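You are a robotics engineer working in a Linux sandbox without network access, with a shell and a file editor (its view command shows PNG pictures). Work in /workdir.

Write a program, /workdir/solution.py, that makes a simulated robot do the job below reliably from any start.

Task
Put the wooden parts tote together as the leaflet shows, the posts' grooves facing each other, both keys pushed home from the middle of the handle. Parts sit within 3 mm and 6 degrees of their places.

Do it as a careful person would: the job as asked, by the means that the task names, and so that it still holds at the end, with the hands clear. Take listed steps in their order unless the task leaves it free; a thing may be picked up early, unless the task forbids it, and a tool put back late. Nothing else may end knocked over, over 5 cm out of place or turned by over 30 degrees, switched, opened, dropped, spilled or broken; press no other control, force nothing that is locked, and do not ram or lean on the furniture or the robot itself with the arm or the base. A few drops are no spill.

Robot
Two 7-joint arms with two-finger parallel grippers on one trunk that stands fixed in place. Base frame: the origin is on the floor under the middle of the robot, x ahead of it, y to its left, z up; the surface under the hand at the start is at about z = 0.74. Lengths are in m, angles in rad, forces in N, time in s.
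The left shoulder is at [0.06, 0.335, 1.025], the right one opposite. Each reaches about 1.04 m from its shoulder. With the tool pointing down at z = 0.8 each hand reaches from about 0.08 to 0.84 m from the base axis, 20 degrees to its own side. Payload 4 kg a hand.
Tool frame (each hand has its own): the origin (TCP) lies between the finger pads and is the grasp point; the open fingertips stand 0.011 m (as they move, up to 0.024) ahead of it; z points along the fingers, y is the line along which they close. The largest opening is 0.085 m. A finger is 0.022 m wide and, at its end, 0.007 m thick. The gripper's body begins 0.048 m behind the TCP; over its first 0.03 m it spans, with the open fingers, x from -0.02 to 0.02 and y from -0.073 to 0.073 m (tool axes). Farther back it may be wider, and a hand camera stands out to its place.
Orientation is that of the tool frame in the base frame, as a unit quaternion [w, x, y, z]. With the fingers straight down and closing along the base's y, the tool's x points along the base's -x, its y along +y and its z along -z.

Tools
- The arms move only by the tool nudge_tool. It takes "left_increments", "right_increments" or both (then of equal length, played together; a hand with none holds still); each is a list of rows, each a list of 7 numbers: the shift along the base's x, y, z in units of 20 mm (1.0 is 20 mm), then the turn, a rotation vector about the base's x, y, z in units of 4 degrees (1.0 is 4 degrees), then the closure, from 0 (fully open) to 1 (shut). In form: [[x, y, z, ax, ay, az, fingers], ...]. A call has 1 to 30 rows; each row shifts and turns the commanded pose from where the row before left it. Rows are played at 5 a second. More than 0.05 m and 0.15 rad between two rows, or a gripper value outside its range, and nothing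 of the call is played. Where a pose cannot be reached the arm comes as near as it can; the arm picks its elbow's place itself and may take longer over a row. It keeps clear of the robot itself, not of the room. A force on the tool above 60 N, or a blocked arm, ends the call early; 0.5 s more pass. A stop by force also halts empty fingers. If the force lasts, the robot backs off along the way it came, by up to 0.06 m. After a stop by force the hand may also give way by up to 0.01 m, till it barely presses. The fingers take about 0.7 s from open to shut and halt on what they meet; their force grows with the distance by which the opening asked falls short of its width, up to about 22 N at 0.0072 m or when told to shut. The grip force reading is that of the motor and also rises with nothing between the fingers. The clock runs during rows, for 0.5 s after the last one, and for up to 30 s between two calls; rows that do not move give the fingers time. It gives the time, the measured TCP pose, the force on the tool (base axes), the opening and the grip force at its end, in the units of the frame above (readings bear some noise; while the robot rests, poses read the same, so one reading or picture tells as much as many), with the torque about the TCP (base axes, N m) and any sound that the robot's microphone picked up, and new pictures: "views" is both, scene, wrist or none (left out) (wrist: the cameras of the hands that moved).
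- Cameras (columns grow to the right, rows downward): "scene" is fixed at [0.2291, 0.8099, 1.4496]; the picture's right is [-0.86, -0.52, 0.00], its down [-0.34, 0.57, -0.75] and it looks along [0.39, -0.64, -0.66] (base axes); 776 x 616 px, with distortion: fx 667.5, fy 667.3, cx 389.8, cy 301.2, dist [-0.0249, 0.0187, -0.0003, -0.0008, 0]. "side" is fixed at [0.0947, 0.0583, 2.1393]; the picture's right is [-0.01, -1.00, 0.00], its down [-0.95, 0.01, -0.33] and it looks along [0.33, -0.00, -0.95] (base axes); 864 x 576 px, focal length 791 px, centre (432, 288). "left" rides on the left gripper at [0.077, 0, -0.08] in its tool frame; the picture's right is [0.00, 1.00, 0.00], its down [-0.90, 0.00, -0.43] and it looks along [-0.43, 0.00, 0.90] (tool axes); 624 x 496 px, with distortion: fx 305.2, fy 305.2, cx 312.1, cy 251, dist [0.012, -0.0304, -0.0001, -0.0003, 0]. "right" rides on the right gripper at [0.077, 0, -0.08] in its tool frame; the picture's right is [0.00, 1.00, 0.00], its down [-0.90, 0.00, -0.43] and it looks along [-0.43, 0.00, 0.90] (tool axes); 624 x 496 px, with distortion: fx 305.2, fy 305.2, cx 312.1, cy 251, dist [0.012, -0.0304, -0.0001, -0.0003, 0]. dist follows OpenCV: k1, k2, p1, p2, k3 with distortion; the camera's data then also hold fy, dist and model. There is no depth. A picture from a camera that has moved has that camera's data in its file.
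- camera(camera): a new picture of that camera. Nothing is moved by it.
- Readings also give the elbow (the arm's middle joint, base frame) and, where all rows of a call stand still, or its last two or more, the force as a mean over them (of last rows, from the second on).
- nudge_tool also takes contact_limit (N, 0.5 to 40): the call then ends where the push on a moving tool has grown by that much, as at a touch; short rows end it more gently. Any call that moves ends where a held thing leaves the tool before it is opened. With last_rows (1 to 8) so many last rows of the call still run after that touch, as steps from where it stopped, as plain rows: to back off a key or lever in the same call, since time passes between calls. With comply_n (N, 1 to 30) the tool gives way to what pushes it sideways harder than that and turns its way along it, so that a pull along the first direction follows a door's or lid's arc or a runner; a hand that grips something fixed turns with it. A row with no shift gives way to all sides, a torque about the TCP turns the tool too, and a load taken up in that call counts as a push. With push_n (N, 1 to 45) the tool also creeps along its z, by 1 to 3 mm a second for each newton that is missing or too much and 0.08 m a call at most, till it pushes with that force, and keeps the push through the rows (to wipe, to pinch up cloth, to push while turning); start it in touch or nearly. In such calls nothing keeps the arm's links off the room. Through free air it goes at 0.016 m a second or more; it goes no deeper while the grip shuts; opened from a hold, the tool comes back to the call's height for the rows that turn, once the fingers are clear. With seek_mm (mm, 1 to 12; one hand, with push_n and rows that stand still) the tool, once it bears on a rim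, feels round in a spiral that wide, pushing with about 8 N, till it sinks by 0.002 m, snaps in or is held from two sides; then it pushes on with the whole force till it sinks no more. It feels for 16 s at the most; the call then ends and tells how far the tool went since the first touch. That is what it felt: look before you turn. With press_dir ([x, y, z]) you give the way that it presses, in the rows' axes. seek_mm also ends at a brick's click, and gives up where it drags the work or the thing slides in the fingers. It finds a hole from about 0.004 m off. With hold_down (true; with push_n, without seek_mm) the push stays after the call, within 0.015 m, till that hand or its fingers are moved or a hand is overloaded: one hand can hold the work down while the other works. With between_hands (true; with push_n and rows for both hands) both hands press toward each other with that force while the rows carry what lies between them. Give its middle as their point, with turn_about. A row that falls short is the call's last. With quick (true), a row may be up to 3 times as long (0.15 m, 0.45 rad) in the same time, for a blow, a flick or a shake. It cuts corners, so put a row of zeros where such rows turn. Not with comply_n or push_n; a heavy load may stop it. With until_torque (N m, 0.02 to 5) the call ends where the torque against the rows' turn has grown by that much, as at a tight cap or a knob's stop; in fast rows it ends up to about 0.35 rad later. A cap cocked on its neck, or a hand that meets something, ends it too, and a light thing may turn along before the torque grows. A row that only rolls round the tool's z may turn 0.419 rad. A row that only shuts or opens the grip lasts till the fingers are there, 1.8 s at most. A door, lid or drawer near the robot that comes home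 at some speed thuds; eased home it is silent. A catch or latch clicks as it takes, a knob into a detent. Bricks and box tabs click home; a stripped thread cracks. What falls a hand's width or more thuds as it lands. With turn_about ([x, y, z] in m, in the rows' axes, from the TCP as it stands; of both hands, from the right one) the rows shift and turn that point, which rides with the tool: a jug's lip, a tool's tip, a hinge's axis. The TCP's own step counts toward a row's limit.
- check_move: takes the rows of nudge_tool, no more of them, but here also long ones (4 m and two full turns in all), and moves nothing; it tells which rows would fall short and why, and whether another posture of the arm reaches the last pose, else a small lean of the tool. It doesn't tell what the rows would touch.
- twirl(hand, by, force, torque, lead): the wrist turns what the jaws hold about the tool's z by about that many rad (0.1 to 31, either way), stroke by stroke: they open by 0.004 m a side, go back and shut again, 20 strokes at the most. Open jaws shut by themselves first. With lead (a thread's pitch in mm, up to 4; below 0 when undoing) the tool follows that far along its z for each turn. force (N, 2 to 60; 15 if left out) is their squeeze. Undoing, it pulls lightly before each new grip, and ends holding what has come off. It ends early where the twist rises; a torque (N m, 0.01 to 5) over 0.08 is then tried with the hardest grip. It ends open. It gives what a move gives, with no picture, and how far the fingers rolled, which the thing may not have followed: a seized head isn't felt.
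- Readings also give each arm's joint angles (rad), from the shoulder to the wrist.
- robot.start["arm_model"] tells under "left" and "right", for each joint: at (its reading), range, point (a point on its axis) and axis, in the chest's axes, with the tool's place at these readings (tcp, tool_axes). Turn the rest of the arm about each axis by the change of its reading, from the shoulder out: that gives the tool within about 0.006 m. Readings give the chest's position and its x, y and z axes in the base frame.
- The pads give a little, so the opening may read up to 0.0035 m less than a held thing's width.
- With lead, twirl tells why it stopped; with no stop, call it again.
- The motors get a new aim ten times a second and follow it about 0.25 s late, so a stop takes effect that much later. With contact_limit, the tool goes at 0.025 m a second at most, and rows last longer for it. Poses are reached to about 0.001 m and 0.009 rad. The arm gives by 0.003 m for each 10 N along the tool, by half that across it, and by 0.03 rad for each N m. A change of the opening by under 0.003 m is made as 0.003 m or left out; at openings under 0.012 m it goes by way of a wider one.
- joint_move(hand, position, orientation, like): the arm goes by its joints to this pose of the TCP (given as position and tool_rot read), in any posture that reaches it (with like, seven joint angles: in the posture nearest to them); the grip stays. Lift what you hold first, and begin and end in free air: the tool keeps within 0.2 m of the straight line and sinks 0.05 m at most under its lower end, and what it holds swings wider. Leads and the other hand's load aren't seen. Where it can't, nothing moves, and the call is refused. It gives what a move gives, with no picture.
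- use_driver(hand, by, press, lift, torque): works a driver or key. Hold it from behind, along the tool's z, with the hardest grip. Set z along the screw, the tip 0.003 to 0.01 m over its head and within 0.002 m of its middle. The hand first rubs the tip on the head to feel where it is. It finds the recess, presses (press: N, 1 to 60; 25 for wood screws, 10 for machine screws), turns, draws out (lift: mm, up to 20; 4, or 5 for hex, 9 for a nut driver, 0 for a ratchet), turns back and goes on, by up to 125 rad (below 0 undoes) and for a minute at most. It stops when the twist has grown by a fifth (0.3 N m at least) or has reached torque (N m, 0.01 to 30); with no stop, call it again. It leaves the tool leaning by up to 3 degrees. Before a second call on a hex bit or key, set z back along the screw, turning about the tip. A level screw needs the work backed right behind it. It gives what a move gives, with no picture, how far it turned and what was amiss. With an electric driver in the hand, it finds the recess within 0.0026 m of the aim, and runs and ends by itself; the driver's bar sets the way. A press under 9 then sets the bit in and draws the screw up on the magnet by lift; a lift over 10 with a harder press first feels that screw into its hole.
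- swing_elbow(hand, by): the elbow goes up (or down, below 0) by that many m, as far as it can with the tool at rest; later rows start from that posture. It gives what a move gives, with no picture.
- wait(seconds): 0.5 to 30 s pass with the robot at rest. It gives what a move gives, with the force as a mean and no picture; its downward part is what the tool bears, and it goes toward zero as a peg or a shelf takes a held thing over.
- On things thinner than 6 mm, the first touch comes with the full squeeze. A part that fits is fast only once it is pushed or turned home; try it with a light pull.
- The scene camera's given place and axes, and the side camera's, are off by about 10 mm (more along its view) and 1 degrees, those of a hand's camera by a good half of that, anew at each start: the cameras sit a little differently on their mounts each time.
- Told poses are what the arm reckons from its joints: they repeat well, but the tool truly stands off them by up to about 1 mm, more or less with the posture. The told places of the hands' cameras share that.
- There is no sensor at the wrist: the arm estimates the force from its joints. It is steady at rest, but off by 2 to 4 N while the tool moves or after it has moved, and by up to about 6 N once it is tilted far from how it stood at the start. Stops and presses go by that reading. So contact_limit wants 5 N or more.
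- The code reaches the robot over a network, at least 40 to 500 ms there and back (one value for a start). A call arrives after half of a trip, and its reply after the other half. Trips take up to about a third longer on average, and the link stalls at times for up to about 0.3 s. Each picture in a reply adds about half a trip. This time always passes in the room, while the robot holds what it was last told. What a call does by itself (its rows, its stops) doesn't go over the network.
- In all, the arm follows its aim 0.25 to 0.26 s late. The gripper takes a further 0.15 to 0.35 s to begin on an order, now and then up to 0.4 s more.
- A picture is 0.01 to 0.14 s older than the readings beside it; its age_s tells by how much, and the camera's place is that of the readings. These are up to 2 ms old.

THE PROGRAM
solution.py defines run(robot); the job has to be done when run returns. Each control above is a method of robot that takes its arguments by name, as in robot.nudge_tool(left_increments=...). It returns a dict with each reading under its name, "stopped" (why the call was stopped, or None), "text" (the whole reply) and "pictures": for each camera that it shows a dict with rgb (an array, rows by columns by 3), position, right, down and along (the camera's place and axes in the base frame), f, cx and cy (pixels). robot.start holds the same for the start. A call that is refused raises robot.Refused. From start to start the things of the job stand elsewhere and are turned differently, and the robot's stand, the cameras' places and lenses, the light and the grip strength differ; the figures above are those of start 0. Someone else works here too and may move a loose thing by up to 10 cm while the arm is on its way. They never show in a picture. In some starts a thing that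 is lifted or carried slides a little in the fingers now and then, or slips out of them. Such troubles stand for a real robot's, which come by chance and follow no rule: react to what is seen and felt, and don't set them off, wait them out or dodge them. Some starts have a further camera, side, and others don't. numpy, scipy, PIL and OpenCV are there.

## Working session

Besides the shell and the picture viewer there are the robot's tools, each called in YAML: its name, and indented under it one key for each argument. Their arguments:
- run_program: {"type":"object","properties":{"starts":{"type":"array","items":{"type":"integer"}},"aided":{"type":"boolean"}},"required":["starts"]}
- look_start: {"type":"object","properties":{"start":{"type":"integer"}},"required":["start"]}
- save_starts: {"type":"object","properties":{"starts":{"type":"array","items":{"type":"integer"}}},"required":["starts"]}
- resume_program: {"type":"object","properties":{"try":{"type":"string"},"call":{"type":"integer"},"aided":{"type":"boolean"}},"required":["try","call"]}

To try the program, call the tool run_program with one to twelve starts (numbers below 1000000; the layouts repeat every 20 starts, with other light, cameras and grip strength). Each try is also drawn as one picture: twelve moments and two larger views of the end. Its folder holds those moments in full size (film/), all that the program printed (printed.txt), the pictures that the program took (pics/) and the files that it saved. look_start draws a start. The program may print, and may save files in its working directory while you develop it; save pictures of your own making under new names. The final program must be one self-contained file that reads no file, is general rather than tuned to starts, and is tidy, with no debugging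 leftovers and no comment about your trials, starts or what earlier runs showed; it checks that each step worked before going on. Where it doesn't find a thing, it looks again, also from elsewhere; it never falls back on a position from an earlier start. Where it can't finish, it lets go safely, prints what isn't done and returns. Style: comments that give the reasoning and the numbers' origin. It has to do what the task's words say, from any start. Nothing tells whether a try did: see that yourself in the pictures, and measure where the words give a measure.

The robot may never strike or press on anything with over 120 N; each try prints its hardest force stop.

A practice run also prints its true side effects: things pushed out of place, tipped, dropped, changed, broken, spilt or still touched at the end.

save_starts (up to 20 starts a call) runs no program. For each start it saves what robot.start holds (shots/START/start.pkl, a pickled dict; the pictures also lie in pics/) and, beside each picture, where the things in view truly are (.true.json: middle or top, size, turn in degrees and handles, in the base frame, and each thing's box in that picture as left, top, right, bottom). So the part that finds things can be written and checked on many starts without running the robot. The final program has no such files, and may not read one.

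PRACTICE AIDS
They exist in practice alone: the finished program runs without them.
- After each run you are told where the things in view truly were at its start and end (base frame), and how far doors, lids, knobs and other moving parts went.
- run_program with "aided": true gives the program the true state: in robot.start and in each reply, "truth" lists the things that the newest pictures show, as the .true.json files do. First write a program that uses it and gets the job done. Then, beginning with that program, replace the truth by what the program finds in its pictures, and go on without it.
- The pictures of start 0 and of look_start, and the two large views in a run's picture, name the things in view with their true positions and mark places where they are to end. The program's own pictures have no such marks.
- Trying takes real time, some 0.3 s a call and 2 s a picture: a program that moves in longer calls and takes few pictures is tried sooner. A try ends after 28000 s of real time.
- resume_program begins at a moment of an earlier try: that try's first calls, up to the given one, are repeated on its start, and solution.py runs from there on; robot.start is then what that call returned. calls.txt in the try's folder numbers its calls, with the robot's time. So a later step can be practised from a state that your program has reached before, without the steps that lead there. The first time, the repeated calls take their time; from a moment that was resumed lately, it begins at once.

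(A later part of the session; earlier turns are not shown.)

```bash
cd /workdir && ls && wc -l src/*.py && cat src/00_geometry.py && cat src/10_kit.py
```

```text
build.py
crop.py
dev
dump2.py
dumpstarts.py
lib0.py
mont.py
pics
runs
shots
solution.py
src
start0
tri.py
v
   213 src/00_geometry.py
   151 src/10_kit.py
   321 src/20_vision.py
   166 src/25_loose.py
   240 src/30_arm.py
   338 src/40_cell.py
   674 src/50_job.py
  2103 total
"""Builds the wooden parts tote in the leaflet's order, with two arms.

The kit is known as a set of solids.  The hands' cameras are calibrated on it, and every
part is found, and then set into its joint, by fitting the edges of those solids to the
pictures: one hand carries the part while the other holds its camera on the joint.

Lengths are in mm.  A pose is a 4 x 4 matrix; unless said otherwise, in the robot's base frame.
"""
import functools
import itertools
from collections import namedtuple

import cv2
import numpy as np
from scipy.spatial import cKDTree
from scipy.spatial.transform import Rotation

inv, norm = np.linalg.inv, np.linalg.norm
X, Y, Z = np.eye(3)
SAME = np.eye(4)


class Trouble(Exception):
    """A step went wrong; the message says how."""


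# ---------------------------------------------------------------- poses

def unit(v):
    return v / np.maximum(norm(v, axis=-1, keepdims=True), 1e-12)


def twist(v):
    """The pose made of a shift v[:3] and a rotation vector v[3:]."""
    pose = np.eye(4)
    pose[:3, :3] = cv2.Rodrigues(np.array(v[3:], float))[0]
    pose[:3, 3] = v[:3]
    return pose


def untwist(pose):
    return np.r_[pose[:3, 3], Rotation.from_matrix(pose[:3, :3]).as_rotvec()]


def shift(x=0, y=0, z=0):
    pose = np.eye(4)
    pose[:3, 3] = x, y, z
    return pose


def turn(axis, degrees, about=(0, 0, 0)):
    pose = twist(np.r_[0, 0, 0, unit(axis) * np.radians(degrees)])
    pose[:3, 3] = about - pose[:3, :3] @ about
    return pose


def frame(origin, y, z):
    """The pose with the given z axis and a y axis as near as can be to the given one."""
    pose = shift(*origin)
    x = unit(np.cross(y, z))
    pose[:3, :3] = np.c_[x, np.cross(unit(z), x), unit(z)]
    return pose


def carry(pose, points):
    return np.asarray(points) @ pose[:3, :3].T + pose[:3, 3]


def apart(a, b):
    """How far two poses are from each other, in mm and in degrees."""
    v = untwist(inv(a) @ b)
    return norm(v[:3]), np.degrees(norm(v[3:]))


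def line(a, b, step=25, angle=7):
    """Evenly spaced poses from a (left out) to b."""
    length, degrees = apart(a, b)
    n = int(max(1, np.ceil(length / step), np.ceil(degrees / angle)))
    v = untwist(inv(a) @ b)
    return [a @ twist(v * k / n) for k in range(1, n + 1)]


# ---------------------------------------------------------------- solids

class Shape:
    """Edges, to be seen in pictures; convex blocks and points along their edges, to keep clear of.

    A block has eight corners and three pairs of opposite faces.  A face is a plane
    (n, d) with n . p + d > 0 outside.
    """

    def __init__(self, edges, corners, faces, points):
        self.edges = np.reshape(edges, (-1, 2, 3))
        self.corners = np.reshape(corners, (-1, 8, 3))
        self.faces = np.reshape(faces, (-1, 6, 4))
        self.points = np.reshape(points, (-1, 3))

    def at(self, pose):
        return Shape(carry(pose, self.edges), carry(pose, self.corners), self.faces @ inv(pose), carry(pose, self.points))

    def with_edges(self, edges=()):
        return Shape(edges, self.corners, self.faces, self.points)

    def grown(self, by):
        """The blocks alone, each of their faces moved outward."""
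        corners = self.corners + 1.7 * by * unit(self.corners - self.corners.mean(1, keepdims=True))
        return Shape([], corners, self.faces - (0, 0, 0, by), self.points)

    def bounds(self):
        return self.corners.min(1), self.corners.max(1)

    def distance(self, points, horizon):
        """Each point's distance from the blocks (below 0 inside), up to the horizon."""
        low, high = self.bounds
        out = np.full(len(points), float(horizon))
        blocks = np.flatnonzero(((points.max(0) > low - horizon) & (points.min(0) < high + horizon)).all(1))
        near = np.ones((len(points), len(blocks)), bool)
        for k in range(3):
            near &= points[:, k, None] > low[blocks, k] - horizon
            near &= points[:, k, None] < high[blocks, k] + horizon
        i, j = np.nonzero(near)
        faces = self.faces[blocks[j]]
        out_by = np.einsum('nfk,nk->nf', faces[..., :3], points[i]) + faces[..., 3]
        out_by = np.maximum(out_by[:, ::2], out_by[:, 1::2])
        np.minimum.at(out, i, norm(np.maximum(out_by, 0), axis=1) + np.minimum(out_by.max(1), 0))
        return out


def join(*shapes):
    return Shape(*(np.concatenate([getattr(s, name) for s in shapes]) for name in ('edges', 'corners', 'faces', 'points')))


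def prism(loops, low, high):
    """The outline loops[0] in x and y, less the holes loops[1:], from z = low to high."""
    sides = [(a, b) for loop in loops for a, b in zip(loop, loop[1:] + loop[:1])]
    edges = [e for a, b in sides
             for e in ([(*a, low), (*b, low)], [(*a, high), (*b, high)], [(*a, low), (*a, high)])]
    corners, faces = [], []
    levels = sorted({round(y, 6) for loop in loops for _, y in loop})
    # Between two levels that have a corner on them the outline falls into trapezoids.
    for y0, y1 in zip(levels, levels[1:]):
        middle = (y0 + y1) / 2
        cuts = []
        for a, b in sides:
            if (a[1] - middle) * (b[1] - middle) < 0:
                slope = (b[0] - a[0]) / (b[1] - a[1])
                cuts.append((a[0] + slope * (middle - a[1]), slope))
        cuts.sort()
        for (x0, k0), (x1, k1) in zip(cuts[::2], cuts[1::2]):
            corners.append([(x + k * (y - middle), y, z)
                            for x, k in ((x0, k0), (x1, k1)) for y in (y0, y1) for z in (low, high)])
            planes = np.array([[-1, k0, 0, x0 - k0 * middle], [1, -k1, 0, k1 * middle - x1],
                               [0, -1, 0, y0], [0, 1, 0, -y1], [0, 0, -1, low], [0, 0, 1, -high]])
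            faces.append(planes / norm(planes[:, :3], axis=1, keepdims=True))
    # With points 6 mm apart along the edges, no panel is thin enough to pass between them.
    points = np.concatenate([np.linspace(a, b, int(norm(np.subtract(b, a)) / 6) + 2) for a, b in edges])
    return Shape(edges, corners, faces, np.unique(points.round(3), axis=0))


def rectangle(x, y, width, length):
    return [(x + i * width / 2, y + j * length / 2) for i, j in ((-1, -1), (1, -1), (1, 1), (-1, 1))]


def circle(x, y, diameter, sides=8):
    angles = (np.arange(sides) + 0.5) * 2 * np.pi / sides
    radius = diameter / 2 / np.cos(np.pi / sides)
    return [(x + radius * np.cos(a), y + radius * np.sin(a)) for a in angles]


def mirrored(half):
    return half + [(-u, v) for u, v in half[::-1]]


def box(x, y, width, length, low, high):
    return prism([rectangle(x, y, width, length)], low, high)


def sheet(loops, thickness):
    """A plate with its outline in y and z, and its thickness along x."""
    return prism(loops, -thickness / 2, thickness / 2).at(frame((0, 0, 0), Z, X))


def clearance(moving, pose, fixed, horizon):
    """The gap between two shapes, the first at a pose.  Where two polyhedra meet, an edge of
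    one enters the other, so it is enough to try the edges of each against the other."""
    mine = carry(pose, moving.points)
    near = ((fixed.points > mine.min(0) - horizon) & (fixed.points < mine.max(0) + horizon)).all(1)
    gap = fixed.distance(mine, horizon).min()
    if near.any():
        gap = min(gap, moving.distance(carry(inv(pose), fixed.points[near]), horizon).min())
    return gap


class Link:
    """One step in a chain of poses: where it should be, how far it may be off (one standard
    deviation, in mm and degrees along its own axes), and how far it was last seen to be off."""

    def __init__(self, home, play=(0,) * 6):
        self.set(home, play)

    def set(self, home, play=(0,) * 6):
        self.home = home
        self.play = np.r_[play[:3], np.radians(play[3:])]
        self.slack = np.zeros(6)

    @property
    def pose(self):
        return self.home @ twist(self.slack)


def chained(links):
    return functools.reduce(np.matmul, [link.pose for link in links], SAME)


# ---------------------------------------------------------------- the kit
# All sizes are measured on the kit.  A part's origin is the middle of its underside and its
# length runs along y.  The kit's origin is on the mat, under the middle of the tote's base,
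# with x away from the robot.

PALE, WALNUT, BLUE, MAT, UNKNOWN = range(5)
TABLE_Z = 740
BOARD = 14            # the thickness of the board that the kit is laid out on
FLOOR = 18            # the top of the base
CORNER = (60, 105)    # the posts' places on the base
POST_TOP = 94         # a post's shoulder; its dowel stands 13 mm higher
SIGNS = (1, -1)


def base_shape():
    sockets = [rectangle(i * CORNER[0], j * CORNER[1], 22.5, 22.5) for i in SIGNS for j in SIGNS]
    groove = rectangle(0, 0, 6.6, 184.7)
    outline = rectangle(0, 0, 164, 254)
    edges = join(prism([outline], 0, FLOOR), prism(sockets, 4, FLOOR), prism([groove], 11.5, FLOOR)).edges
    solid = join(prism([outline, groove] + sockets, 0, FLOOR), prism([outline], 0, 4), prism([groove], 0, 11.5))
    return solid.with_edges(edges)


def post_shape():
    """The grooves face +x and +y."""
    s, g, d = 10.9, 3.65, 4.6
    outline = [(-s, -s), (s, -s), (s, -g), (d, -g), (d, g), (s, g), (s, s), (g, s), (g, d), (-g, d), (-g, s), (-s, s)]
    return join(prism([outline], 0, POST_TOP), prism([circle(0, 0, 8)], POST_TOP, 107).with_edges())


def long_divider_shape():
    slots = [(y + u, z) for y in (51, 0, -51)
             for u, z in ((4.8, 65.9), (3.5, 63.2), (3.5, 35.5), (-3.5, 35.5), (-3.5, 63.2), (-4.8, 65.9))]
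    end = [(92, 0), (92, 6.5), (101.4, 6.5), (101.4, 65.9)]
    return sheet([end + slots + [(-u, v) for u, v in end[::-1]]], 5.8)


def rail_shape():
    bar = box(0, 0, 21.8, 236, 0, 8.9)
    rims = [prism([circle(0, j * CORNER[1], 9.1, 12)], 0, 8.9).edges[1::3] for j in SIGNS]
    return bar.with_edges(np.concatenate([bar.edges] + rims))


def key_shape():
    """The shank points along +y, flush with the underside; the origin is under the head's face."""
    return join(box(0, -6.3, 15.7, 12.6, 0, 15.8), prism([mirrored([(3.8, 0), (3.8, 21), (2.6, 25.2)])], 0, 7.6))


Kind = namedtuple('Kind', 'name shape colour')
BASE = Kind('base', base_shape(), PALE)
POST = Kind('post', post_shape(), WALNUT)
LONG = Kind('long divider', long_divider_shape(), PALE)
END = Kind('end panel', sheet([mirrored([(54.4, 0), (54.4, 78.8), (45.1, 78.8), (19, 138), (10.9, 138),
                                         (10.9, 166.9), (9.5, 169.9)]), rectangle(0, 154.5, 9.4, 10.2)], 5.8), PALE)
SIDE = Kind('side panel', sheet([rectangle(0, 39.4, 198.8, 78.8)], 5.8), BLUE)
SHORT = Kind('short divider', sheet([mirrored([(3.6, 31), (3.6, 2.7), (4.9, 0), (56.3, 0), (56.3, 59.5)])], 5.8), PALE)
RAIL = Kind('top rail', rail_shape(), WALNUT)
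HANDLE = Kind('handle', prism([rectangle(0, 0, 36, 264)] + [rectangle(0, j * CORNER[1], 23, 7.1) for j in SIGNS], 0, 12), PALE)
KEY = Kind('key', key_shape(), WALNUT)

# Where the board's racks hold the parts: x, y and z, and for a panel how far from its middle
# the two pairs of blocks stand that keep it upright.
RACKED = [(POST, -130, -190 - 60 * i, 0, None) for i in range(4)] + [
    (LONG, 100, 285, 0, 70), (END, 100, -205, 0, 35), (END, 100, -345, 0, 35),
    (SIDE, 45, 285, 0, 70), (SIDE, -10, 285, 0, 70),
    (SHORT, 35, -205, 0, 35), (SHORT, 35, -345, 0, 35), (SHORT, -30, -205, 0, 35),
    (RAIL, -80, 285, 8, None), (RAIL, -140, 285, 8, None), (HANDLE, -155, 0, 8, None)]


def fixture_shape():
    """All the pale wood that is fixed to the board: stops, bearers, blocks and the posts' rack."""
    stops = [box(i * 88, j * 76.2, 9.7, 39.7, 0, 7.8) for i in SIGNS for j in SIGNS]
    stops += [box(0, j * 133, 39.7, 9.7, 0, 7.8) for j in SIGNS]
    bearers = [box(x, y + j * 70, length, 7.7, 0, 7.8)
               for x, y, length in ((-155, 0, 49.7), (-110, 285, 99.5)) for j in SIGNS]
    blocks = [box(x + i * 8.5, y + j * spread, 10, 15.5, 0, 13.6)
              for _, x, y, _, spread in RACKED if spread for i in SIGNS for j in SIGNS]
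    holes = [rectangle(x, y, 24, 24) for kind, x, y, _, _ in RACKED if kind is POST]
    return join(*stops, *bearers, *blocks, prism([rectangle(-130, -280, 40, 220)] + holes, 0, 10))


FIXTURES = Kind('fixtures', fixture_shape(), PALE)
# The mat's own rim is too close to the board's for its edges to be told apart.
GREEN_MAT = Kind('mat', box(-23.6, 0, 343, 814, -BOARD, 0).with_edges(), MAT)
RIM = Kind('board', box(-23.6, 0, 349, 820, -BOARD, -0.5).with_edges(), PALE)

# What the arms keep out of besides the kit: the table, the wall beyond the board's right end,
# and the cloth in the corner between them.
ROOM = join(box(300, 0, 1200, 2400, -200, -BOARD), box(0, -770, 2000, 200, -200, 1200), box(330, -540, 230, 240, -BOARD, 40))
SURROUNDINGS = Kind('room', ROOM.with_edges(), UNKNOWN)
# The leaflet is a card of 422 x 304 mm that leans back at 61 degrees on an easel.  The origin is its foot's middle.
WEDGE = prism([[(0, 0), (210, 0), (147.4, 265.9)]], -211, 211).at(turn(X, 90))
EASEL = Kind('easel', WEDGE.with_edges(), UNKNOWN)
CARD = Kind('leaflet', WEDGE.with_edges(WEDGE.edges[[2, 6, 7, 8]]), UNKNOWN)


def middle_of(kind):
    return (kind.shape.corners.min((0, 1)) + kind.shape.corners.max((0, 1))) / 2


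class Thing:
    """A part or a piece of the board.  Its pose is the product of a chain of links."""

    def __init__(self, kind, *links):
        self.kind, self.links = kind, links
        self.seat = None
        self.grooves = np.zeros(4)      # of a post: what the views so far say of each side
        self.portraits = []             # of the easel: views that show the leaflet's print

    @property
    def pose(self):
        return chained(self.links)

    @property
    def solid(self):
        return self.kind.shape.at(self.pose)

    @property
    def own(self):
        """The link that moves this thing alone."""
        return [link for link in self.links if link.play.any()][-1]


# ---------------------------------------------------------------- the hands' shape

WIDEST = 85.2
PAD_LENGTH, PAD_WIDTH = 37.5, 22
# The camera's nominal place in the tool's frame; its z looks ahead, x is the picture's right.
CAMERA = frame((77, 0, -80), np.array([-0.903, 0, -0.431]), np.array([-0.431, 0, 0.903]))


def fingertip(gap):
    """How far the tips stand ahead of the TCP: they swing on 57 mm links, from 11 to 24 mm."""
    return np.sqrt(57.15 ** 2 - (gap / 2 - 5) ** 2) - 32.9


@functools.cache
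def hand_shape(gap):
    """The gripper, its camera and the wrist's end, in the tool's frame, for an opening in whole mm."""
    g, tip = gap / 2, fingertip(gap)
    knuckle = np.array([58, -66]) + np.array([8, -22]) * gap / WIDEST
    pad = [(g, tip), (g + 7.5, tip), (g + 9, tip - 22), (g + 14, tip - PAD_LENGTH), (g, tip - PAD_LENGTH)]
    follower = [(g + 1, tip - PAD_LENGTH), (g + 14, tip - 34), (g + 31, tip - 44), (g + 31, tip - 54), (g + 1, tip - 51)]
    inner = [(g + 1, tip - 44), (g + 14, tip - 50), (21, -96), (6, -90)]
    outer = [(g + 22, tip - 52), (g + 32, tip - 46), knuckle + (6, 3), knuckle + (4, -8), (30, -104), (30, -88), knuckle - (9, 0)]
    finger = join(sheet([pad], PAD_WIDTH), sheet([follower], 28), sheet([inner], 39), sheet([[tuple(p) for p in outer]], 16))
    return join(finger, finger.at(turn(Z, 180)), box(0, 0, 40, 44, -84, -52), prism([circle(0, 0, 80)], -142, -82),
                box(65, 0, 62, 30, -122, -82), box(-42, 0, 24, 26, -120, -82),
                prism([circle(0, 0, 94)], -230, -142), box(55, 0, 70, 94, -185, -140)).with_edges()
```

```bash
cd /workdir && cat src/30_arm.py
```

```text
# ---------------------------------------------------------------- the arms

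UPPER_ARM, FOREARM, WRIST = 420.8, 314.3, 310     # from the arm model; the last is wrist to TCP
LONGEST = 729                                     # shoulder to wrist, with the elbow still bent by 15 degrees
ARM_PLAY = (1, 1, 1, 0.2, 0.2, 0.2)               # how far the tool truly stands off its reading
GRIP_PLAY = (1, 0.6, 1, 0.4, 1, 0.4)              # the pads fix a part's plane; within it, it is less sure
PAD_MIDDLE = 12                                   # the fingers touch a part around this far behind their tips
PAD_GIVE = 4                                      # the opening may read 3.5 mm less than a held part's width
ROW_MM, ROW_DEGREES = 20, 4                       # the units of nudge_tool's rows
LIMBS = [prism([circle(0, 0, 130)], -60, length + 60) for length in (UPPER_ARM, FOREARM)] + [
    prism([circle(0, 0, 110)], -50, 90)]


def angle_about(axis, a, b):
    return np.degrees(np.arctan2((np.cross(a, b) * axis).sum(-1), (a * b).sum(-1)))


def wrist_angles(tools, forearm):
    """The wrist's bend and the last joint's roll (0: the camera on the side away from the forearm)."""
    hinge = unit(np.cross(forearm, tools[..., :3, 2]))
    bend = np.degrees(np.arccos(np.clip((unit(forearm) * tools[..., :3, 2]).sum(-1), -1, 1)))
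    return hinge, bend, angle_about(tools[..., :3, 2], hinge, -tools[..., :3, 1])


Posture = namedtuple('Posture', 'elbow wrist span twist bend roll')
# The tool's pose in a part's frame, the part's width between the pads, and how much less than the best the hold is liked.
Grasp = namedtuple('Grasp', 'tool width cost')


class Hand:
    """One arm: its readings, its reach, and the calls that move it."""

    def __init__(self, name, cell):
        self.name, self.cell = name, cell
        start = cell.robot.start
        shoulder = np.array(start['arm_model'][name]['point'][1]) @ start['chest axes']
        self.shoulder = 1000 * (shoulder + start['chest position'])
        self.picture = start['pictures'][name]
        self.mount = Link(CAMERA, (6, 6, 6, 0.7, 0.7, 0.7))     # the camera's stated uncertainty
        self.link, self.load, self.width = Link(SAME), None, 0
        self.read(start)
        self.aim, self.closure = self.tool, 0

    def read(self, reply):
        w, x, y, z = reply[self.name + '_tool_rot']
        self.tool = shift(*1000 * np.array(reply[self.name + '_position']))
        self.tool[:3, :3] = Rotation.from_quat((x, y, z, w)).as_matrix()
        self.elbow = 1000 * np.array(reply[self.name + '_elbow'])
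        self.gap = 1000 * reply[self.name + '_finger_gap']
        self.force = np.array(reply[self.name + '_contact_force'])
        # Views keep the link of their moment, so each reading gets a new one.
        slack, self.link = self.link.slack, Link(self.tool, ARM_PLAY)
        self.link.slack = slack
        if self.load:
            self.load.links = (self.link, *self.load.links[1:])

    def reading_for(self, now, then):
        """The tool reading at which something that rides on the tool goes from one pose to another."""
        return then @ inv(now) @ self.tool

    def hold(self, part, grasp):
        """Makes a part ride on the tool.  It can slide and turn about the middle of the pads."""
        pads = shift(z=fingertip(grasp.width) - PAD_MIDDLE)
        part.links = self.link, Link(pads, GRIP_PLAY), Link(inv(grasp.tool @ pads))
        self.load, self.width = part, grasp.width

    @property
    def grasp(self):
        return Grasp(inv(self.load.pose) @ self.link.pose, self.width, 0)

    @property
    def shape(self):
        return hand_shape(round(self.gap)).at(self.link.pose)

    def body(self, tool=None):
        """The whole arm, as it stands or as it would at a tool pose."""
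        tool, elbow = (self.tool, self.elbow) if tool is None else (tool, self.posture(tool).elbow)
        joints = self.shoulder, elbow, carry(tool, -WRIST * Z), tool[:3, 3]
        side = np.cross(joints[2] - joints[0], Z)
        return join(hand_shape(round(self.gap)).at(tool),
                    *(limb.at(frame(a, side, b - a)) for limb, a, b in zip(LIMBS, joints, joints[1:])))

    # ---- reach

    def posture(self, tools):
        """The arm's posture, with the elbow straight up, for one tool pose or an array of them."""
        wrist = tools[..., :3, 3] - WRIST * tools[..., :3, 2]
        span = norm(wrist - self.shoulder, axis=-1, keepdims=True)
        out = (wrist - self.shoulder) / span
        along = (UPPER_ARM ** 2 - FOREARM ** 2 + span ** 2) / (2 * span)
        level = unit(np.cross(Z, out))
        elbow = self.shoulder + along * out + np.sqrt(np.maximum(UPPER_ARM ** 2 - along ** 2, 0)) * np.cross(out, level)
        hinge, bend, roll = wrist_angles(tools, wrist - elbow)
        return Posture(elbow, wrist, span[..., 0], angle_about(unit(wrist - elbow), level, hinge), bend, roll)

    def strain(self, tools):
        """0 for an easy pose, more toward the limits, and endless beyond them.  The joints end at a bend
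        of 117 and a roll of 175 degrees; near a bend of 0 the wrist would have to flip."""
        p = self.posture(tools)
        share = np.stack([(p.span - 680) / (LONGEST - 680), (400 - p.span) / 100, (abs(p.roll) - 120) / 42,
                          (p.bend - 95) / 18, (40 - p.bend) / 20, (abs(p.twist) - 70) / 50], -1).clip(0)
        return np.where(share.max(-1) > 1, np.inf, (share ** 2).sum(-1))

    def leaned(self, tool, longest=LONGEST - 6):
        """The pose itself, or where that is too far, the least tilt of it that brings the wrist in reach."""
        back, home = -tool[:3, 2], self.shoulder - tool[:3, 3]
        allowed = (WRIST ** 2 + home @ home - longest ** 2) / (2 * WRIST * norm(home))
        excess = np.arccos(np.clip(back @ unit(home), -1, 1)) - np.arccos(np.clip(allowed, -1, 1))
        return turn(np.cross(back, home), np.degrees(excess), tool[:3, 3]) @ tool if excess > 0 else tool

    def roll_now(self):
        return wrist_angles(self.tool, carry(self.tool, -WRIST * Z) - self.elbow)[2]

    def can_follow(self, tools, roll, leeway):
        """Whether the arm gets through these poses from the given roll, without winding past its stop.
        It may begin outside the limits, as long as it gets no worse than by a leeway."""
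        p = self.posture(np.array(tools))
        rolls = np.unwrap(np.r_[roll, p.roll], period=360)[1:]
        limits = ((p.span, LONGEST), (-p.span, -300), (abs(rolls), 166), (p.bend, 114), (-p.bend, -15), (abs(p.twist), 125))
        return abs(rolls[-1]) < 175 and all(values.max() <= max(limit, values[0] + leeway) for values, limit in limits)

    def arm_clearance(self, tools, obstacles):
        """How near the limbs' surfaces come to a shape; they are up to 60 mm thick about their axes."""
        p = self.posture(np.array(tools))
        ends = np.broadcast_to(self.shoulder, p.elbow.shape), p.elbow, p.wrist, p.wrist + 70 * np.array(tools)[:, :3, 2]
        axes = np.concatenate([np.linspace(a, b, 7)[2:] for a, b in zip(ends, ends[1:])]).reshape(-1, 3)
        return obstacles.distance(axes, 100).min() - 60

    # ---- moving

    def play(self, tools, gap=None, **options):
        """Takes the tool through the poses.  Returns why it was stopped, or None."""
        if gap is not None:
            self.closure = float(np.clip(1 - gap / WIDEST, 0, 1))
        poses = [self.aim]
        for tool in tools:
            poses += line(poses[-1], tool, 36, 8)
        rows = [[*(b[:3, 3] - a[:3, 3]) / ROW_MM, *np.degrees(untwist(b @ inv(a))[3:]) / ROW_DEGREES, self.closure]
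                for a, b in zip(poses, poses[1:])]
        stopped = None
        for k in range(0, len(rows), 30):
            stopped = self.cell.call('nudge_tool', **{self.name + '_increments': np.array(rows[k:k + 30]).tolist()}, **options)
            if stopped:
                break
        # The rows go on from the commanded pose, which no reading tells.  The joints stick and slip
        # about it by some 0.3 mm, so it is tracked as a running mean of the readings.
        length, degrees = apart(poses[-1], self.tool)
        lost = stopped or length > 2.5 or degrees > 1 or 'push_n' in options
        self.aim = self.tool if lost else poses[-1] @ twist(0.35 * untwist(inv(poses[-1]) @ self.tool))
        #DEV log('   play', self.name, len(rows), options or '', 'err', (self.tool - poses[-1])[:3, 3].round(1), round(degrees, 2), 'F', self.force, 'gap', round(self.gap, 1), 'swivel', round(self.swivel()), 'roll', round(self.roll_now()), stopped or '', level=2)
        self.cell.check_loads()
        return stopped

    def move(self, *tools, **options):
        """As play, with a last row at rest, in which the arm catches up."""
        return self.play([*tools, tools[-1]], **options)

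    def set_gap(self, gap):
        self.play([self.aim], gap=gap)

    def swivel(self):
        """How far the elbow stands from straight up, in degrees about the line to the wrist."""
        p = self.posture(self.tool)
        out = unit(p.wrist - self.shoulder)
        return angle_about(out, np.cross(out, Z), np.cross(out, self.elbow - self.shoulder))

    def raise_elbow(self):
        """The elbow drifts aside as the tool turns: outward it would meet the room's wall, inward the trunk."""
        lift = self.posture(self.tool).elbow[2] - self.elbow[2]
        if abs(self.swivel()) > 18 and lift > 6:
            #DEV before = self.swivel()
            self.cell.call('swing_elbow', hand=self.name, by=float(lift + 15) / 1000)
            self.aim = self.tool
            #DEV log('   raised elbow', self.name, round(lift), 'swivel', round(before), round(self.swivel()), level=2)


def turnings(start, goal):
    """Ways from one orientation to another, each as its angle and a function of the progress: spinning
    about the vertical or about the tool, the short or the long way round."""
    a, b = Rotation.from_matrix(start[:3, :3]), Rotation.from_matrix(goal[:3, :3])
    about_z = Rotation.from_rotvec
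    for upright in (True, False):
        x, y, z, w = (b * a.inv() if upright else a.inv() * b).as_quat(canonical=True)
        short = 2 * np.arctan2(z, w)
        for spin in (short, short - np.copysign(2 * np.pi, short)):
            rest = (about_z(-spin * Z) * b * a.inv() if upright else a.inv() * b * about_z(-spin * Z)).as_rotvec()

            def at(t, upright=upright, spin=spin, rest=rest):
                spun, tilted = about_z(np.outer(t, spin * Z)), Rotation.from_rotvec(np.outer(t, rest))
                return (spun * tilted * a if upright else a * tilted * spun).as_matrix()
            yield np.degrees(np.hypot(spin, norm(rest))), at


def routes(hand, start, goal):
    """Paths to try, the plainest first: up, across while turning, and down; then the same by way of a
    point nearer the shoulder or to either side."""
    top = max(start[2, 3], goal[2, 3])
    middle = (start[:3, 3] + goal[:3, 3]) / 2
    inward = unit((hand.shoulder - middle) * (1, 1, 0))
    detours = [0 * X, 120 * inward, 240 * inward, 140 * np.cross(Z, inward), -140 * np.cross(Z, inward), -120 * inward]
    longest = max(LONGEST - 12, *hand.posture(np.array([start, goal])).span)
    for detour, rise in itertools.product(detours, (None, 0, 40, 80, 130, 190, 260)):
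        a, b = (start, goal) if rise is None else (shift(z=top + rise - pose[2, 3]) @ pose for pose in (start, goal))
        corners = np.array([a[:3, 3], (a[:3, 3] + b[:3, 3]) / 2 + detour, b[:3, 3]])
        for degrees, orientation in turnings(start, goal):
            n = int(max(norm(np.diff(corners, axis=0), axis=1).sum() / 28, degrees / 7)) + 2
            t = np.linspace(0, 1, n)
            across = np.tile(SAME, (n, 1, 1))
            across[:, :3, :3] = orientation(t)
            across[:, :3, 3] = np.transpose([np.interp(t, (0, 0.5, 1), c) for c in corners.T])
            yield [start] + [hand.leaned(tool, longest) for tool in line(start, a)[:-1] + list(across) + line(b, goal)]


def grown_route(hand, start, goal, free):
    """A path for when no plain one will do, or None.  From either end grows a tree of straight moves that `free`
    allows: by turns, one reaches out for an easy pose taken at random, and the other for where that one got to."""
    random = np.random.default_rng(0)
    low, high = np.sort([start[:3, 3], goal[:3, 3]], 0) + [(-200, -200, 0), (200, 200, 250)]
    trees = [[start]], [[goal]]

    def reach(tree, aim):
        path = min(tree, key=lambda path: np.dot(apart(path[-1], aim), (1, 3)))
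        for tool in line(path[-1], aim):
            if not free([path[-1], tool]):
                return path, False
            path = path + [tool]
            tree.append(path)
        return path, True

    aims = [shift(z=60) @ start, shift(z=60) @ goal] + [
        frame(random.uniform(low, high), random.normal(size=3), random.normal(size=3) * 0.4 - Z) for _ in range(400)]
    for k, aim in enumerate(aims):
        if k < 2 or hand.strain(aim) < 1:
            one, _ = reach(trees[k % 2], aim)
            other, met = reach(trees[1 - k % 2], one[-1])
            if met:
                return (one + other[-2::-1])[::1 - 2 * (k % 2)]
    return None
```

```bash
cd /workdir && cat src/40_cell.py
```

```text
# ---------------------------------------------------------------- the robot at the board

RACK_PLAY = (0.5, 1, 0.1, 0.1, 0.4, 0.4)      # how loosely a rack holds a part
BASE_PLAY = (0.7, 0.7, 0, 0, 0, 0.3)          # the stops leave the base 1 mm each way
ROUTE_MARGIN = 15                             # the arm cuts corners a little, and lags behind its aim
LEG = 7                                       # rows of a path between two checks on the elbow
CHEST = box(0, 0, 380, 1000, 600, 1000)       # what is carried is kept this far from the robot's trunk
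EASEL_PLAY = (10, 25, 0, 0, 0, 4)             # the easel stands loose behind the board
# Where a loose part may lie: from the table's front edge to the leaflet's top, and on top of the tote at most.
TABLE_SPAN = np.array([(-222, -640, -20), (320, 640, 190)])
# From 380 mm a hand's camera takes in some 700 x 450 mm.
SWEEP = [(-50, -330, 0), (0, 0, 0), (-50, 330, 0), (150, -250, 0), (150, 250, 0), (-50, -520, 0), (-50, 520, 0)]


class Cell:
    """The two hands and all that is known of the things on the board."""

    def __init__(self, robot):
        self.robot = robot
        self.hands = [Hand(name, self) for name in ('left', 'right')]
        self.kit = Link(SAME)
        self.base = Thing(BASE, self.kit, Link(SAME, BASE_PLAY))
        self.parts = [Thing(kind, self.kit, Link(shift(x, y, z), RACK_PLAY)) for kind, x, y, z, _ in RACKED]
        self.last_seen = {}
        self.easel = Thing(EASEL, self.kit, Link(shift(165, 0, -BOARD)))
        self.board = [Thing(kind, self.kit) for kind in (GREEN_MAT, RIM, FIXTURES, SURROUNDINGS)] + [self.base, self.easel]

    @property
    def things(self):
        return self.board + self.parts

    def other(self, hand):
        return self.hands[hand is self.hands[0]]

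    def call(self, control, **arguments):
        """Uses one of the robot's controls and takes in its readings.  Returns why it stopped, or None."""
        try:
            reply = getattr(self.robot, control)(**arguments)
        except self.robot.Refused as refusal:
            raise Trouble(f'{control} was refused: {refusal}') from refusal
        for hand in self.hands:
            hand.read(reply)
        return reply['stopped']

    def check_loads(self):
        for hand in self.hands:
            if hand.load and hand.gap < hand.width - PAD_GIVE:
                part, hand.load = hand.load, None
                self.lose(part)
                raise Trouble(f'the {part.kind.name} slipped out of the fingers')

    def lose(self, part):
        """Forgets a part's pose, all but the neighbourhood."""
        self.parts.remove(part)
        self.last_seen[part.kind] = carry(inv(self.kit.pose) @ part.pose, part.kind.shape.corners.mean((0, 1)))

    def blockers(self):
        """The hands as they hide things from the cameras, a little too large to be on the safe side."""
        return join(*(hand.shape for hand in self.hands)).grown(2)

    def shoot(self, hand):
        hand.picture = self.robot.camera(camera=hand.name)['pictures'][hand.name]
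        return View(hand.picture, self.blockers(), hand.link, hand.mount)

    def look(self, *hands):
        """New views.  An arm's reading is off by up to 4 px, differently in each posture, so each view is first
        lined up with all that it shows; otherwise a loose part's model would take up the error."""
        views = [self.shoot(hand) for hand in hands]
        for view in views:
            fit([view], self.things, (7, 5, 4, 2), links=view.links[:1])
        return views

    # ---- getting about

    def obstacles(self, *left_out):
        """All that stands still: the robot's trunk, and the things that no hand holds."""
        held = [hand.load for hand in self.hands]
        return join(CHEST, *(thing.solid for thing in self.things if thing not in left_out and thing not in held))

    def other_arm(self, hand):
        """The other arm, with room for the distance that the robot itself keeps between its arms."""
        other = self.other(hand)
        return join(other.body().grown(15), *([other.load.solid] if other.load else []))

    def in_hand(self, hand, gap=None):
        shape = hand_shape(round(hand.gap if gap is None else gap))
        return join(shape, hand.load.solid.at(inv(hand.link.pose))) if hand.load else shape

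    @staticmethod
    def is_clear(hand, shape, tools, obstacles, margin, arm_margin=10):
        """Whether a shape on the tool keeps a margin (one for all poses, or one each), and the arm its own."""
        margins = np.broadcast_to(margin, len(tools))
        # A coarse pass, from the path's middle outward, finds most collisions early.
        order = sorted(range(len(tools)), key=lambda k: (k % 6 > 0, abs(2 * k - len(tools))))
        return (hand.arm_clearance(tools, obstacles) >= arm_margin
                and all(clearance(shape, tools[k], obstacles, margins[k]) >= margins[k] for k in order))

    def route(self, hand, shape, start, goal, obstacles, roll, insist=False):
        """A clear path, or None.  Straight above its ends it may be as tight as the ends themselves are."""
        tight = [clearance(shape, end, obstacles, ROUTE_MARGIN + 2) - 2 for end in (start, goal)]
        arm_margin = min(10, hand.arm_clearance([start, goal], obstacles) - 5)

        def margin(tool):
            return max(min(ROUTE_MARGIN, *(least + 0.2 * norm((tool - end)[:2, 3]) + 20 * norm((tool - end)[:3, :3])
                                           for least, end in zip(tight, (start, goal)))), 0.2)

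        def free(path):
            if not hand.can_follow(path, *((roll, 3) if path[0] is start else (hand.posture(path[0]).roll, 0))):
                return False
            tools = [tool for a, b in zip(path, path[1:]) for tool in line(a, b, 15, 4)]
            return self.is_clear(hand, shape, tools, obstacles, [margin(tool) for tool in tools], arm_margin)

        path = next(filter(free, routes(hand, start, goal)), None) or insist and grown_route(hand, start, goal, free)
        return path[1:] if path else None

    def travel(self, hand, goal, gap=None, onward=()):
        """Takes a hand to a pose through free air.  If the other arm stands in the way, or where the
        hand is to go afterwards, that one is parked first."""
        if gap is not None and abs(gap - hand.gap) > 3:
            hand.set_gap(gap)
        hand.raise_elbow()
        shape, path = self.in_hand(hand), None
        if self.is_clear(hand, shape, [goal, *onward], self.other_arm(hand), ROUTE_MARGIN):
            path = self.way_to(hand, goal)
        if not path:
            self.park(self.other(hand))
            path = self.way_to(hand, goal, True)
        self.follow(hand, path)

    def way_to(self, hand, goal, insist=False):
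        obstacles = join(self.obstacles(), self.other_arm(hand))
        return self.route(hand, self.in_hand(hand), hand.tool, goal, obstacles, hand.roll_now(), insist)

    @staticmethod
    def lifted(shape, tool, obstacles):
        """The first pose straight above a tool pose at which a shape on it is out of any rack or joint."""
        above = [shift(z=height) @ tool for height in range(0, 121, 6)]
        return next((pose for pose in above if clearance(shape, pose, obstacles, 4) >= 4), above[-1])

    def rise(self, hand):
        tool = self.lifted(self.in_hand(hand), hand.tool, self.obstacles())
        if hand.play(line(hand.tool, tool, 4), contact_limit=20):
            raise Trouble(f'the {hand.name} hand is caught')

    def follow(self, hand, path):
        if not path:
            raise Trouble(f'the {hand.name} hand has no clear way')
        hand.link.slack = np.zeros(6)
        for k in range(0, len(path), LEG):
            stopped = hand.move(*path[k:k + LEG]) if k + LEG >= len(path) else hand.play(path[k:k + LEG])
            if stopped:
                raise Trouble(stopped)
            hand.raise_elbow()
            length, degrees = apart(hand.tool, path[k:k + LEG][-1])
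            if length > 4 or degrees > 2:
                if hand.move(path[k:k + LEG][-1]) or apart(hand.tool, path[k:k + LEG][-1])[0] > 6:
                    raise Trouble(f'the {hand.name} hand fell short')

    def parking(self, hand):
        """Short of the board's end on the hand's own side, well above the tallest part, the camera outward."""
        side = np.sign(hand.shoulder[1])
        return frame((380, self.kit.pose[1, 3] + 420 * side, TABLE_Z + 330), -X * side, -Z)

    def park(self, hand):
        if apart(hand.tool, self.parking(hand))[0] > 10:
            hand.raise_elbow()
            self.follow(hand, self.way_to(hand, self.parking(hand), True))

    def vantages(self, hand, target, distances, elevations, margin=18, keep_free=()):
        """Tool poses, the easiest first, that are in reach, keep clear, and have the camera on a point.
        The point comes 8 degrees above the picture's middle, away from the fingers."""
        tools, bearings = [], []
        for bearing, elevation, distance, roll in itertools.product(range(0, 360, 30), elevations, distances, range(0, 360, 90)):
            out = carry(turn(Z, bearing) @ turn(Y, -elevation), X)
            camera = frame(target + distance * out, carry(turn(Z, bearing), X), -out) @ turn(Z, roll) @ turn(X, -8)
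            tools.append(camera @ inv(hand.mount.pose))
            bearings.append((bearing, elevation))
        strains = hand.strain(np.array(tools))
        obstacles = join(self.obstacles(), self.other_arm(hand), *keep_free)
        served = set()
        for k in np.argsort(strains + 0.002 * norm(np.array(tools)[:, :3, 3] - target, axis=1), kind='stable'):
            if strains[k] < 1.2 and bearings[k] not in served and self.is_clear(
                    hand, self.in_hand(hand), [tools[k]], obstacles, margin):
                served.add(bearings[k])
                yield tools[k]

    def try_travel(self, hand, goals):
        """Goes to the first of the poses that has a clear way with the other arm where it is."""
        hand.raise_elbow()
        for goal, insist in [(goal, False) for goal in goals[:6]] + [(goal, True) for goal in goals[:1]]:
            path = self.way_to(hand, goal, insist)
            if path:
                self.follow(hand, path)
                return True
        return False

    # ---- the first look

    def rough_board(self):
        """The board to about 20 mm, from the cameras' stated places; the hands' are the better ones."""
        for attempt in range(2):
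            found = []
            for name in ('left', 'right', 'scene'):
                picture = self.robot.camera(camera=name)['pictures'][name] if attempt else self.robot.start['pictures'][name]
                eye = frame(1000 * np.array(picture['position']), picture['down'], picture['along'])
                found.append(find_board(View(picture, None, Link(eye)), range(-40, 41, 2)))
            # A third of the mat, or 70000 mm2, leaves no doubt.
            pose, area = next((f for f in found if f[1] > 70000), max(found, key=lambda f: f[1]))
            if area > 30000:
                return pose
            for hand in self.hands:
                hand.move(shift(z=100) @ hand.tool)
        raise Trouble('the board was not found')

    def survey(self):
        """Finds the board, and where each camera truly sits on its hand, from views that differ
        as much as may be in their turn; then which way the posts' grooves face."""
        self.kit.set(self.rough_board())
        for hand in self.hands:
            hand.raise_elbow()
        views = []
        for hand in self.hands:
            self.park(self.other(hand))
            side, taken = np.sign(hand.shoulder[1]), []
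            for spot in ((-100, 270 * side, 40), (-40, 150 * side, 20), (-100, 270 * side, 40), (0, 60 * side, 20)):
                goals = list(self.vantages(hand, carry(self.kit.pose, spot), (270, 330), (50, 70), 45))
                goals.sort(key=lambda goal: -min([apart(goal, tool)[1] for tool in taken] + [90])
                           + 20 * hand.strain(goal) + 0.1 * apart(goal, hand.tool)[1])
                if self.try_travel(hand, goals):
                    taken.append(hand.tool)
                    views.append(self.shoot(hand))
        self.calibrate(views)
        for post in self.parts:
            if post.kind is POST:
                read_grooves(views, self.things, post)
        self.find_leaflet()

    def find_leaflet(self):
        """The hands work close in front of it, and its print is not to be mistaken for parts."""
        self.easel.portraits = views = self.look_round(carry(self.easel.pose, (25, 0, 60)), 420, 2)
        card, link = Thing(CARD, *self.easel.links), self.easel.links[-1]
        moves = [(x, y, 0, 0, 0, np.radians(yaw)) for x in range(-20, 21, 2) for y in range(-24, 25, 2) for yaw in np.arange(-7, 7.1, 0.5)]
        start, results = link.home, []
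        for y in range(-160, 161, 40):
            link.set(start @ shift(y=y), EASEL_PLAY)
            link.slack = vote(views, self.things + [card], card, moves)[0]
            results.append((fit(views, self.things + [card], (6, 4, 3, 2), only=card)[card].found, link.pose))
        link.set(max(results, key=lambda result: result[0])[1])
        #DEV log('leaflet', link.home[:2, 3].round(1), np.degrees(untwist(link.home)[5]).round(1), round(borne_out(views, self.things + [card], card), 2))

    def calibrate(self, views):
        # First each view is let loose to find the kit by itself; then the arms' readings are believed again,
        # and what is left over is the cameras' mounts and the kit's place.
        steady = [thing for thing in self.things if thing.kind is not POST]
        for view in views:
            seen, _ = find_board(view, np.degrees(untwist(self.kit.pose)[5]) + np.arange(-4, 5))
            arm = view.links[0]
            arm.set(arm.home, (30, 30, 30, 3, 3, 3))
            arm.slack = untwist(inv(arm.home) @ self.kit.pose @ inv(seen) @ arm.home)
            fit([view], self.things, (10, 8, 6, 4, 3, 2), links=[arm])
        good = []
        for view in views:
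            found, expected = np.sum([support(marks_in([view], self.things), self.things)[t] for t in steady], 0)
            #DEV log('view', round(found), round(expected), view.links[0].slack.round(3))
            if found > 0.6 * expected and found > 100:
                good.append(view)
                view.links[0].play = Link(SAME, ARM_PLAY).play
        if any(sum(view.links[1] is hand.mount for view in good) < 2 for hand in self.hands):
            raise Trouble('the cameras could not be calibrated on the kit')
        self.kit.set(self.kit.pose, (30, 30, 1, 0.05, 0.05, 3))
        fit(good, self.things, (3, 3, 3, 2, 2, 1.5))
        views[:] = good
        #DEV log('kit', untwist(self.kit.pose).round(3), *[(h.name, h.mount.slack[:3].round(2), np.degrees(h.mount.slack[3:]).round(2)) for h in self.hands])
        #DEV log('arm slack', np.array([np.r_[v.links[0].slack[:3], np.degrees(v.links[0].slack[3:])] for v in good]).round(2))
        for link in [self.kit] + [hand.mount for hand in self.hands]:
            link.set(link.pose)
        for hand in self.hands:
            hand.link.slack = np.zeros(6)

    # ---- finding what lies loose

    def look_round(self, point, size, count):
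        """Views of a place on the board from directions as different as may be, for things up to a size."""
        ways, views = [], []
        distances, elevations = ((150, 190), (35, 50, 70)) if size < 50 else ((0.5 * size + 170, 0.5 * size + 220), (45, 70))
        for hand in sorted(self.hands, key=lambda hand: (bool(hand.load), norm(hand.shoulder - point))):
            if len(views) < count and not hand.load:
                self.park(self.other(hand))
                if hand.gap < WIDEST - 3:
                    hand.set_gap(WIDEST)
                goals = list(self.vantages(hand, point, distances, elevations, 25 if size < 50 else 60))
                solid = self.obstacles()

                def way(goal):
                    return unit(carry(goal, CAMERA[:3, 3]) - point)

                def merit(goal):
                    novelty = min([np.degrees(norm(way(goal) - other)) for other in ways] + [60])
                    hidden = solid.distance(point + np.outer(np.arange(25, 150, 3), way(goal)), 1).min() < 1
                    return novelty - 60 * hidden - 20 * hand.strain(goal) - 0.1 * apart(goal, hand.tool)[1]
                while len(views) < count and self.try_travel(hand, sorted(goals, key=merit, reverse=True)):
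                    ways.append(way(hand.tool))
                    views += self.look(hand)
        return views

    def patches(self, kind, views):
        """Points on the table where the views show something of a kind's colour and about its size."""
        usual = norm(skin(kind)[1], axis=1).sum() / 4     # a body's mean outline is a quarter of its surface
        found = [(point, area / usual) for view in views for point, area in Sight(view, self.things).blobs(kind.colour)]
        low, high = TABLE_SPAN
        return [(point, share) for point, share in found
                if 0.12 < share < 4 and all(low < carry(inv(self.kit.pose), point)) and all(carry(inv(self.kit.pose), point) < high)]

    def search(self, kind):
        """Finds a part that isn't where it was, or was never seen.  The cameras go over the whole table,
        the likeliest places first, and each patch that could be the part gets a close look."""
        size = np.ptp(kind.shape.corners, axis=(0, 1)).max()
        near = self.last_seen.get(kind)
        spots = SWEEP if near is None else [(*np.clip(near, *TABLE_SPAN)[:2], 0)] + sorted(SWEEP, key=lambda spot: norm(spot - near))
        checked = []
        for count, spot in itertools.product((1, 3), carry(self.kit.pose, spots)):
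            patches = self.patches(kind, self.look_round(spot, 400, count))
            patches.sort(key=lambda patch: abs(np.log(patch[1])) + norm(patch[0] - spot) / 300)
            #DEV log('  patches', kind.name, [(*(p - self.kit.pose[:3, 3]).round().tolist(), round(float(a), 2)) for p, a in patches])
            for point, _ in patches[:3]:
                if sum(norm(point - other) < 20 + size / 4 for other in checked) < min(count, 2):
                    checked.append(point)
                    views = self.look_round(point, size, 4 if kind is KEY else 3)
                    again = [p for p, _ in self.patches(kind, views) if norm(p - point) < 15 + size / 3]
                    part = again and locate(kind, views, self.things, np.median(again, axis=0), self.kit)
                    if part:
                        part.own.set(part.own.pose, LOOSE_PLAY)
                        #DEV log('FOUND', kind.name, part.own.pose[:3, 3].round(1), 'up', part.pose[2, :3].round(2), 'heading', round(angle_about(Z, X, part.pose[:3, 1] * (1, 1, 0))))
                        self.parts.append(part)
                        return part
        raise Trouble(f'no {kind.name} was found on the table')
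```

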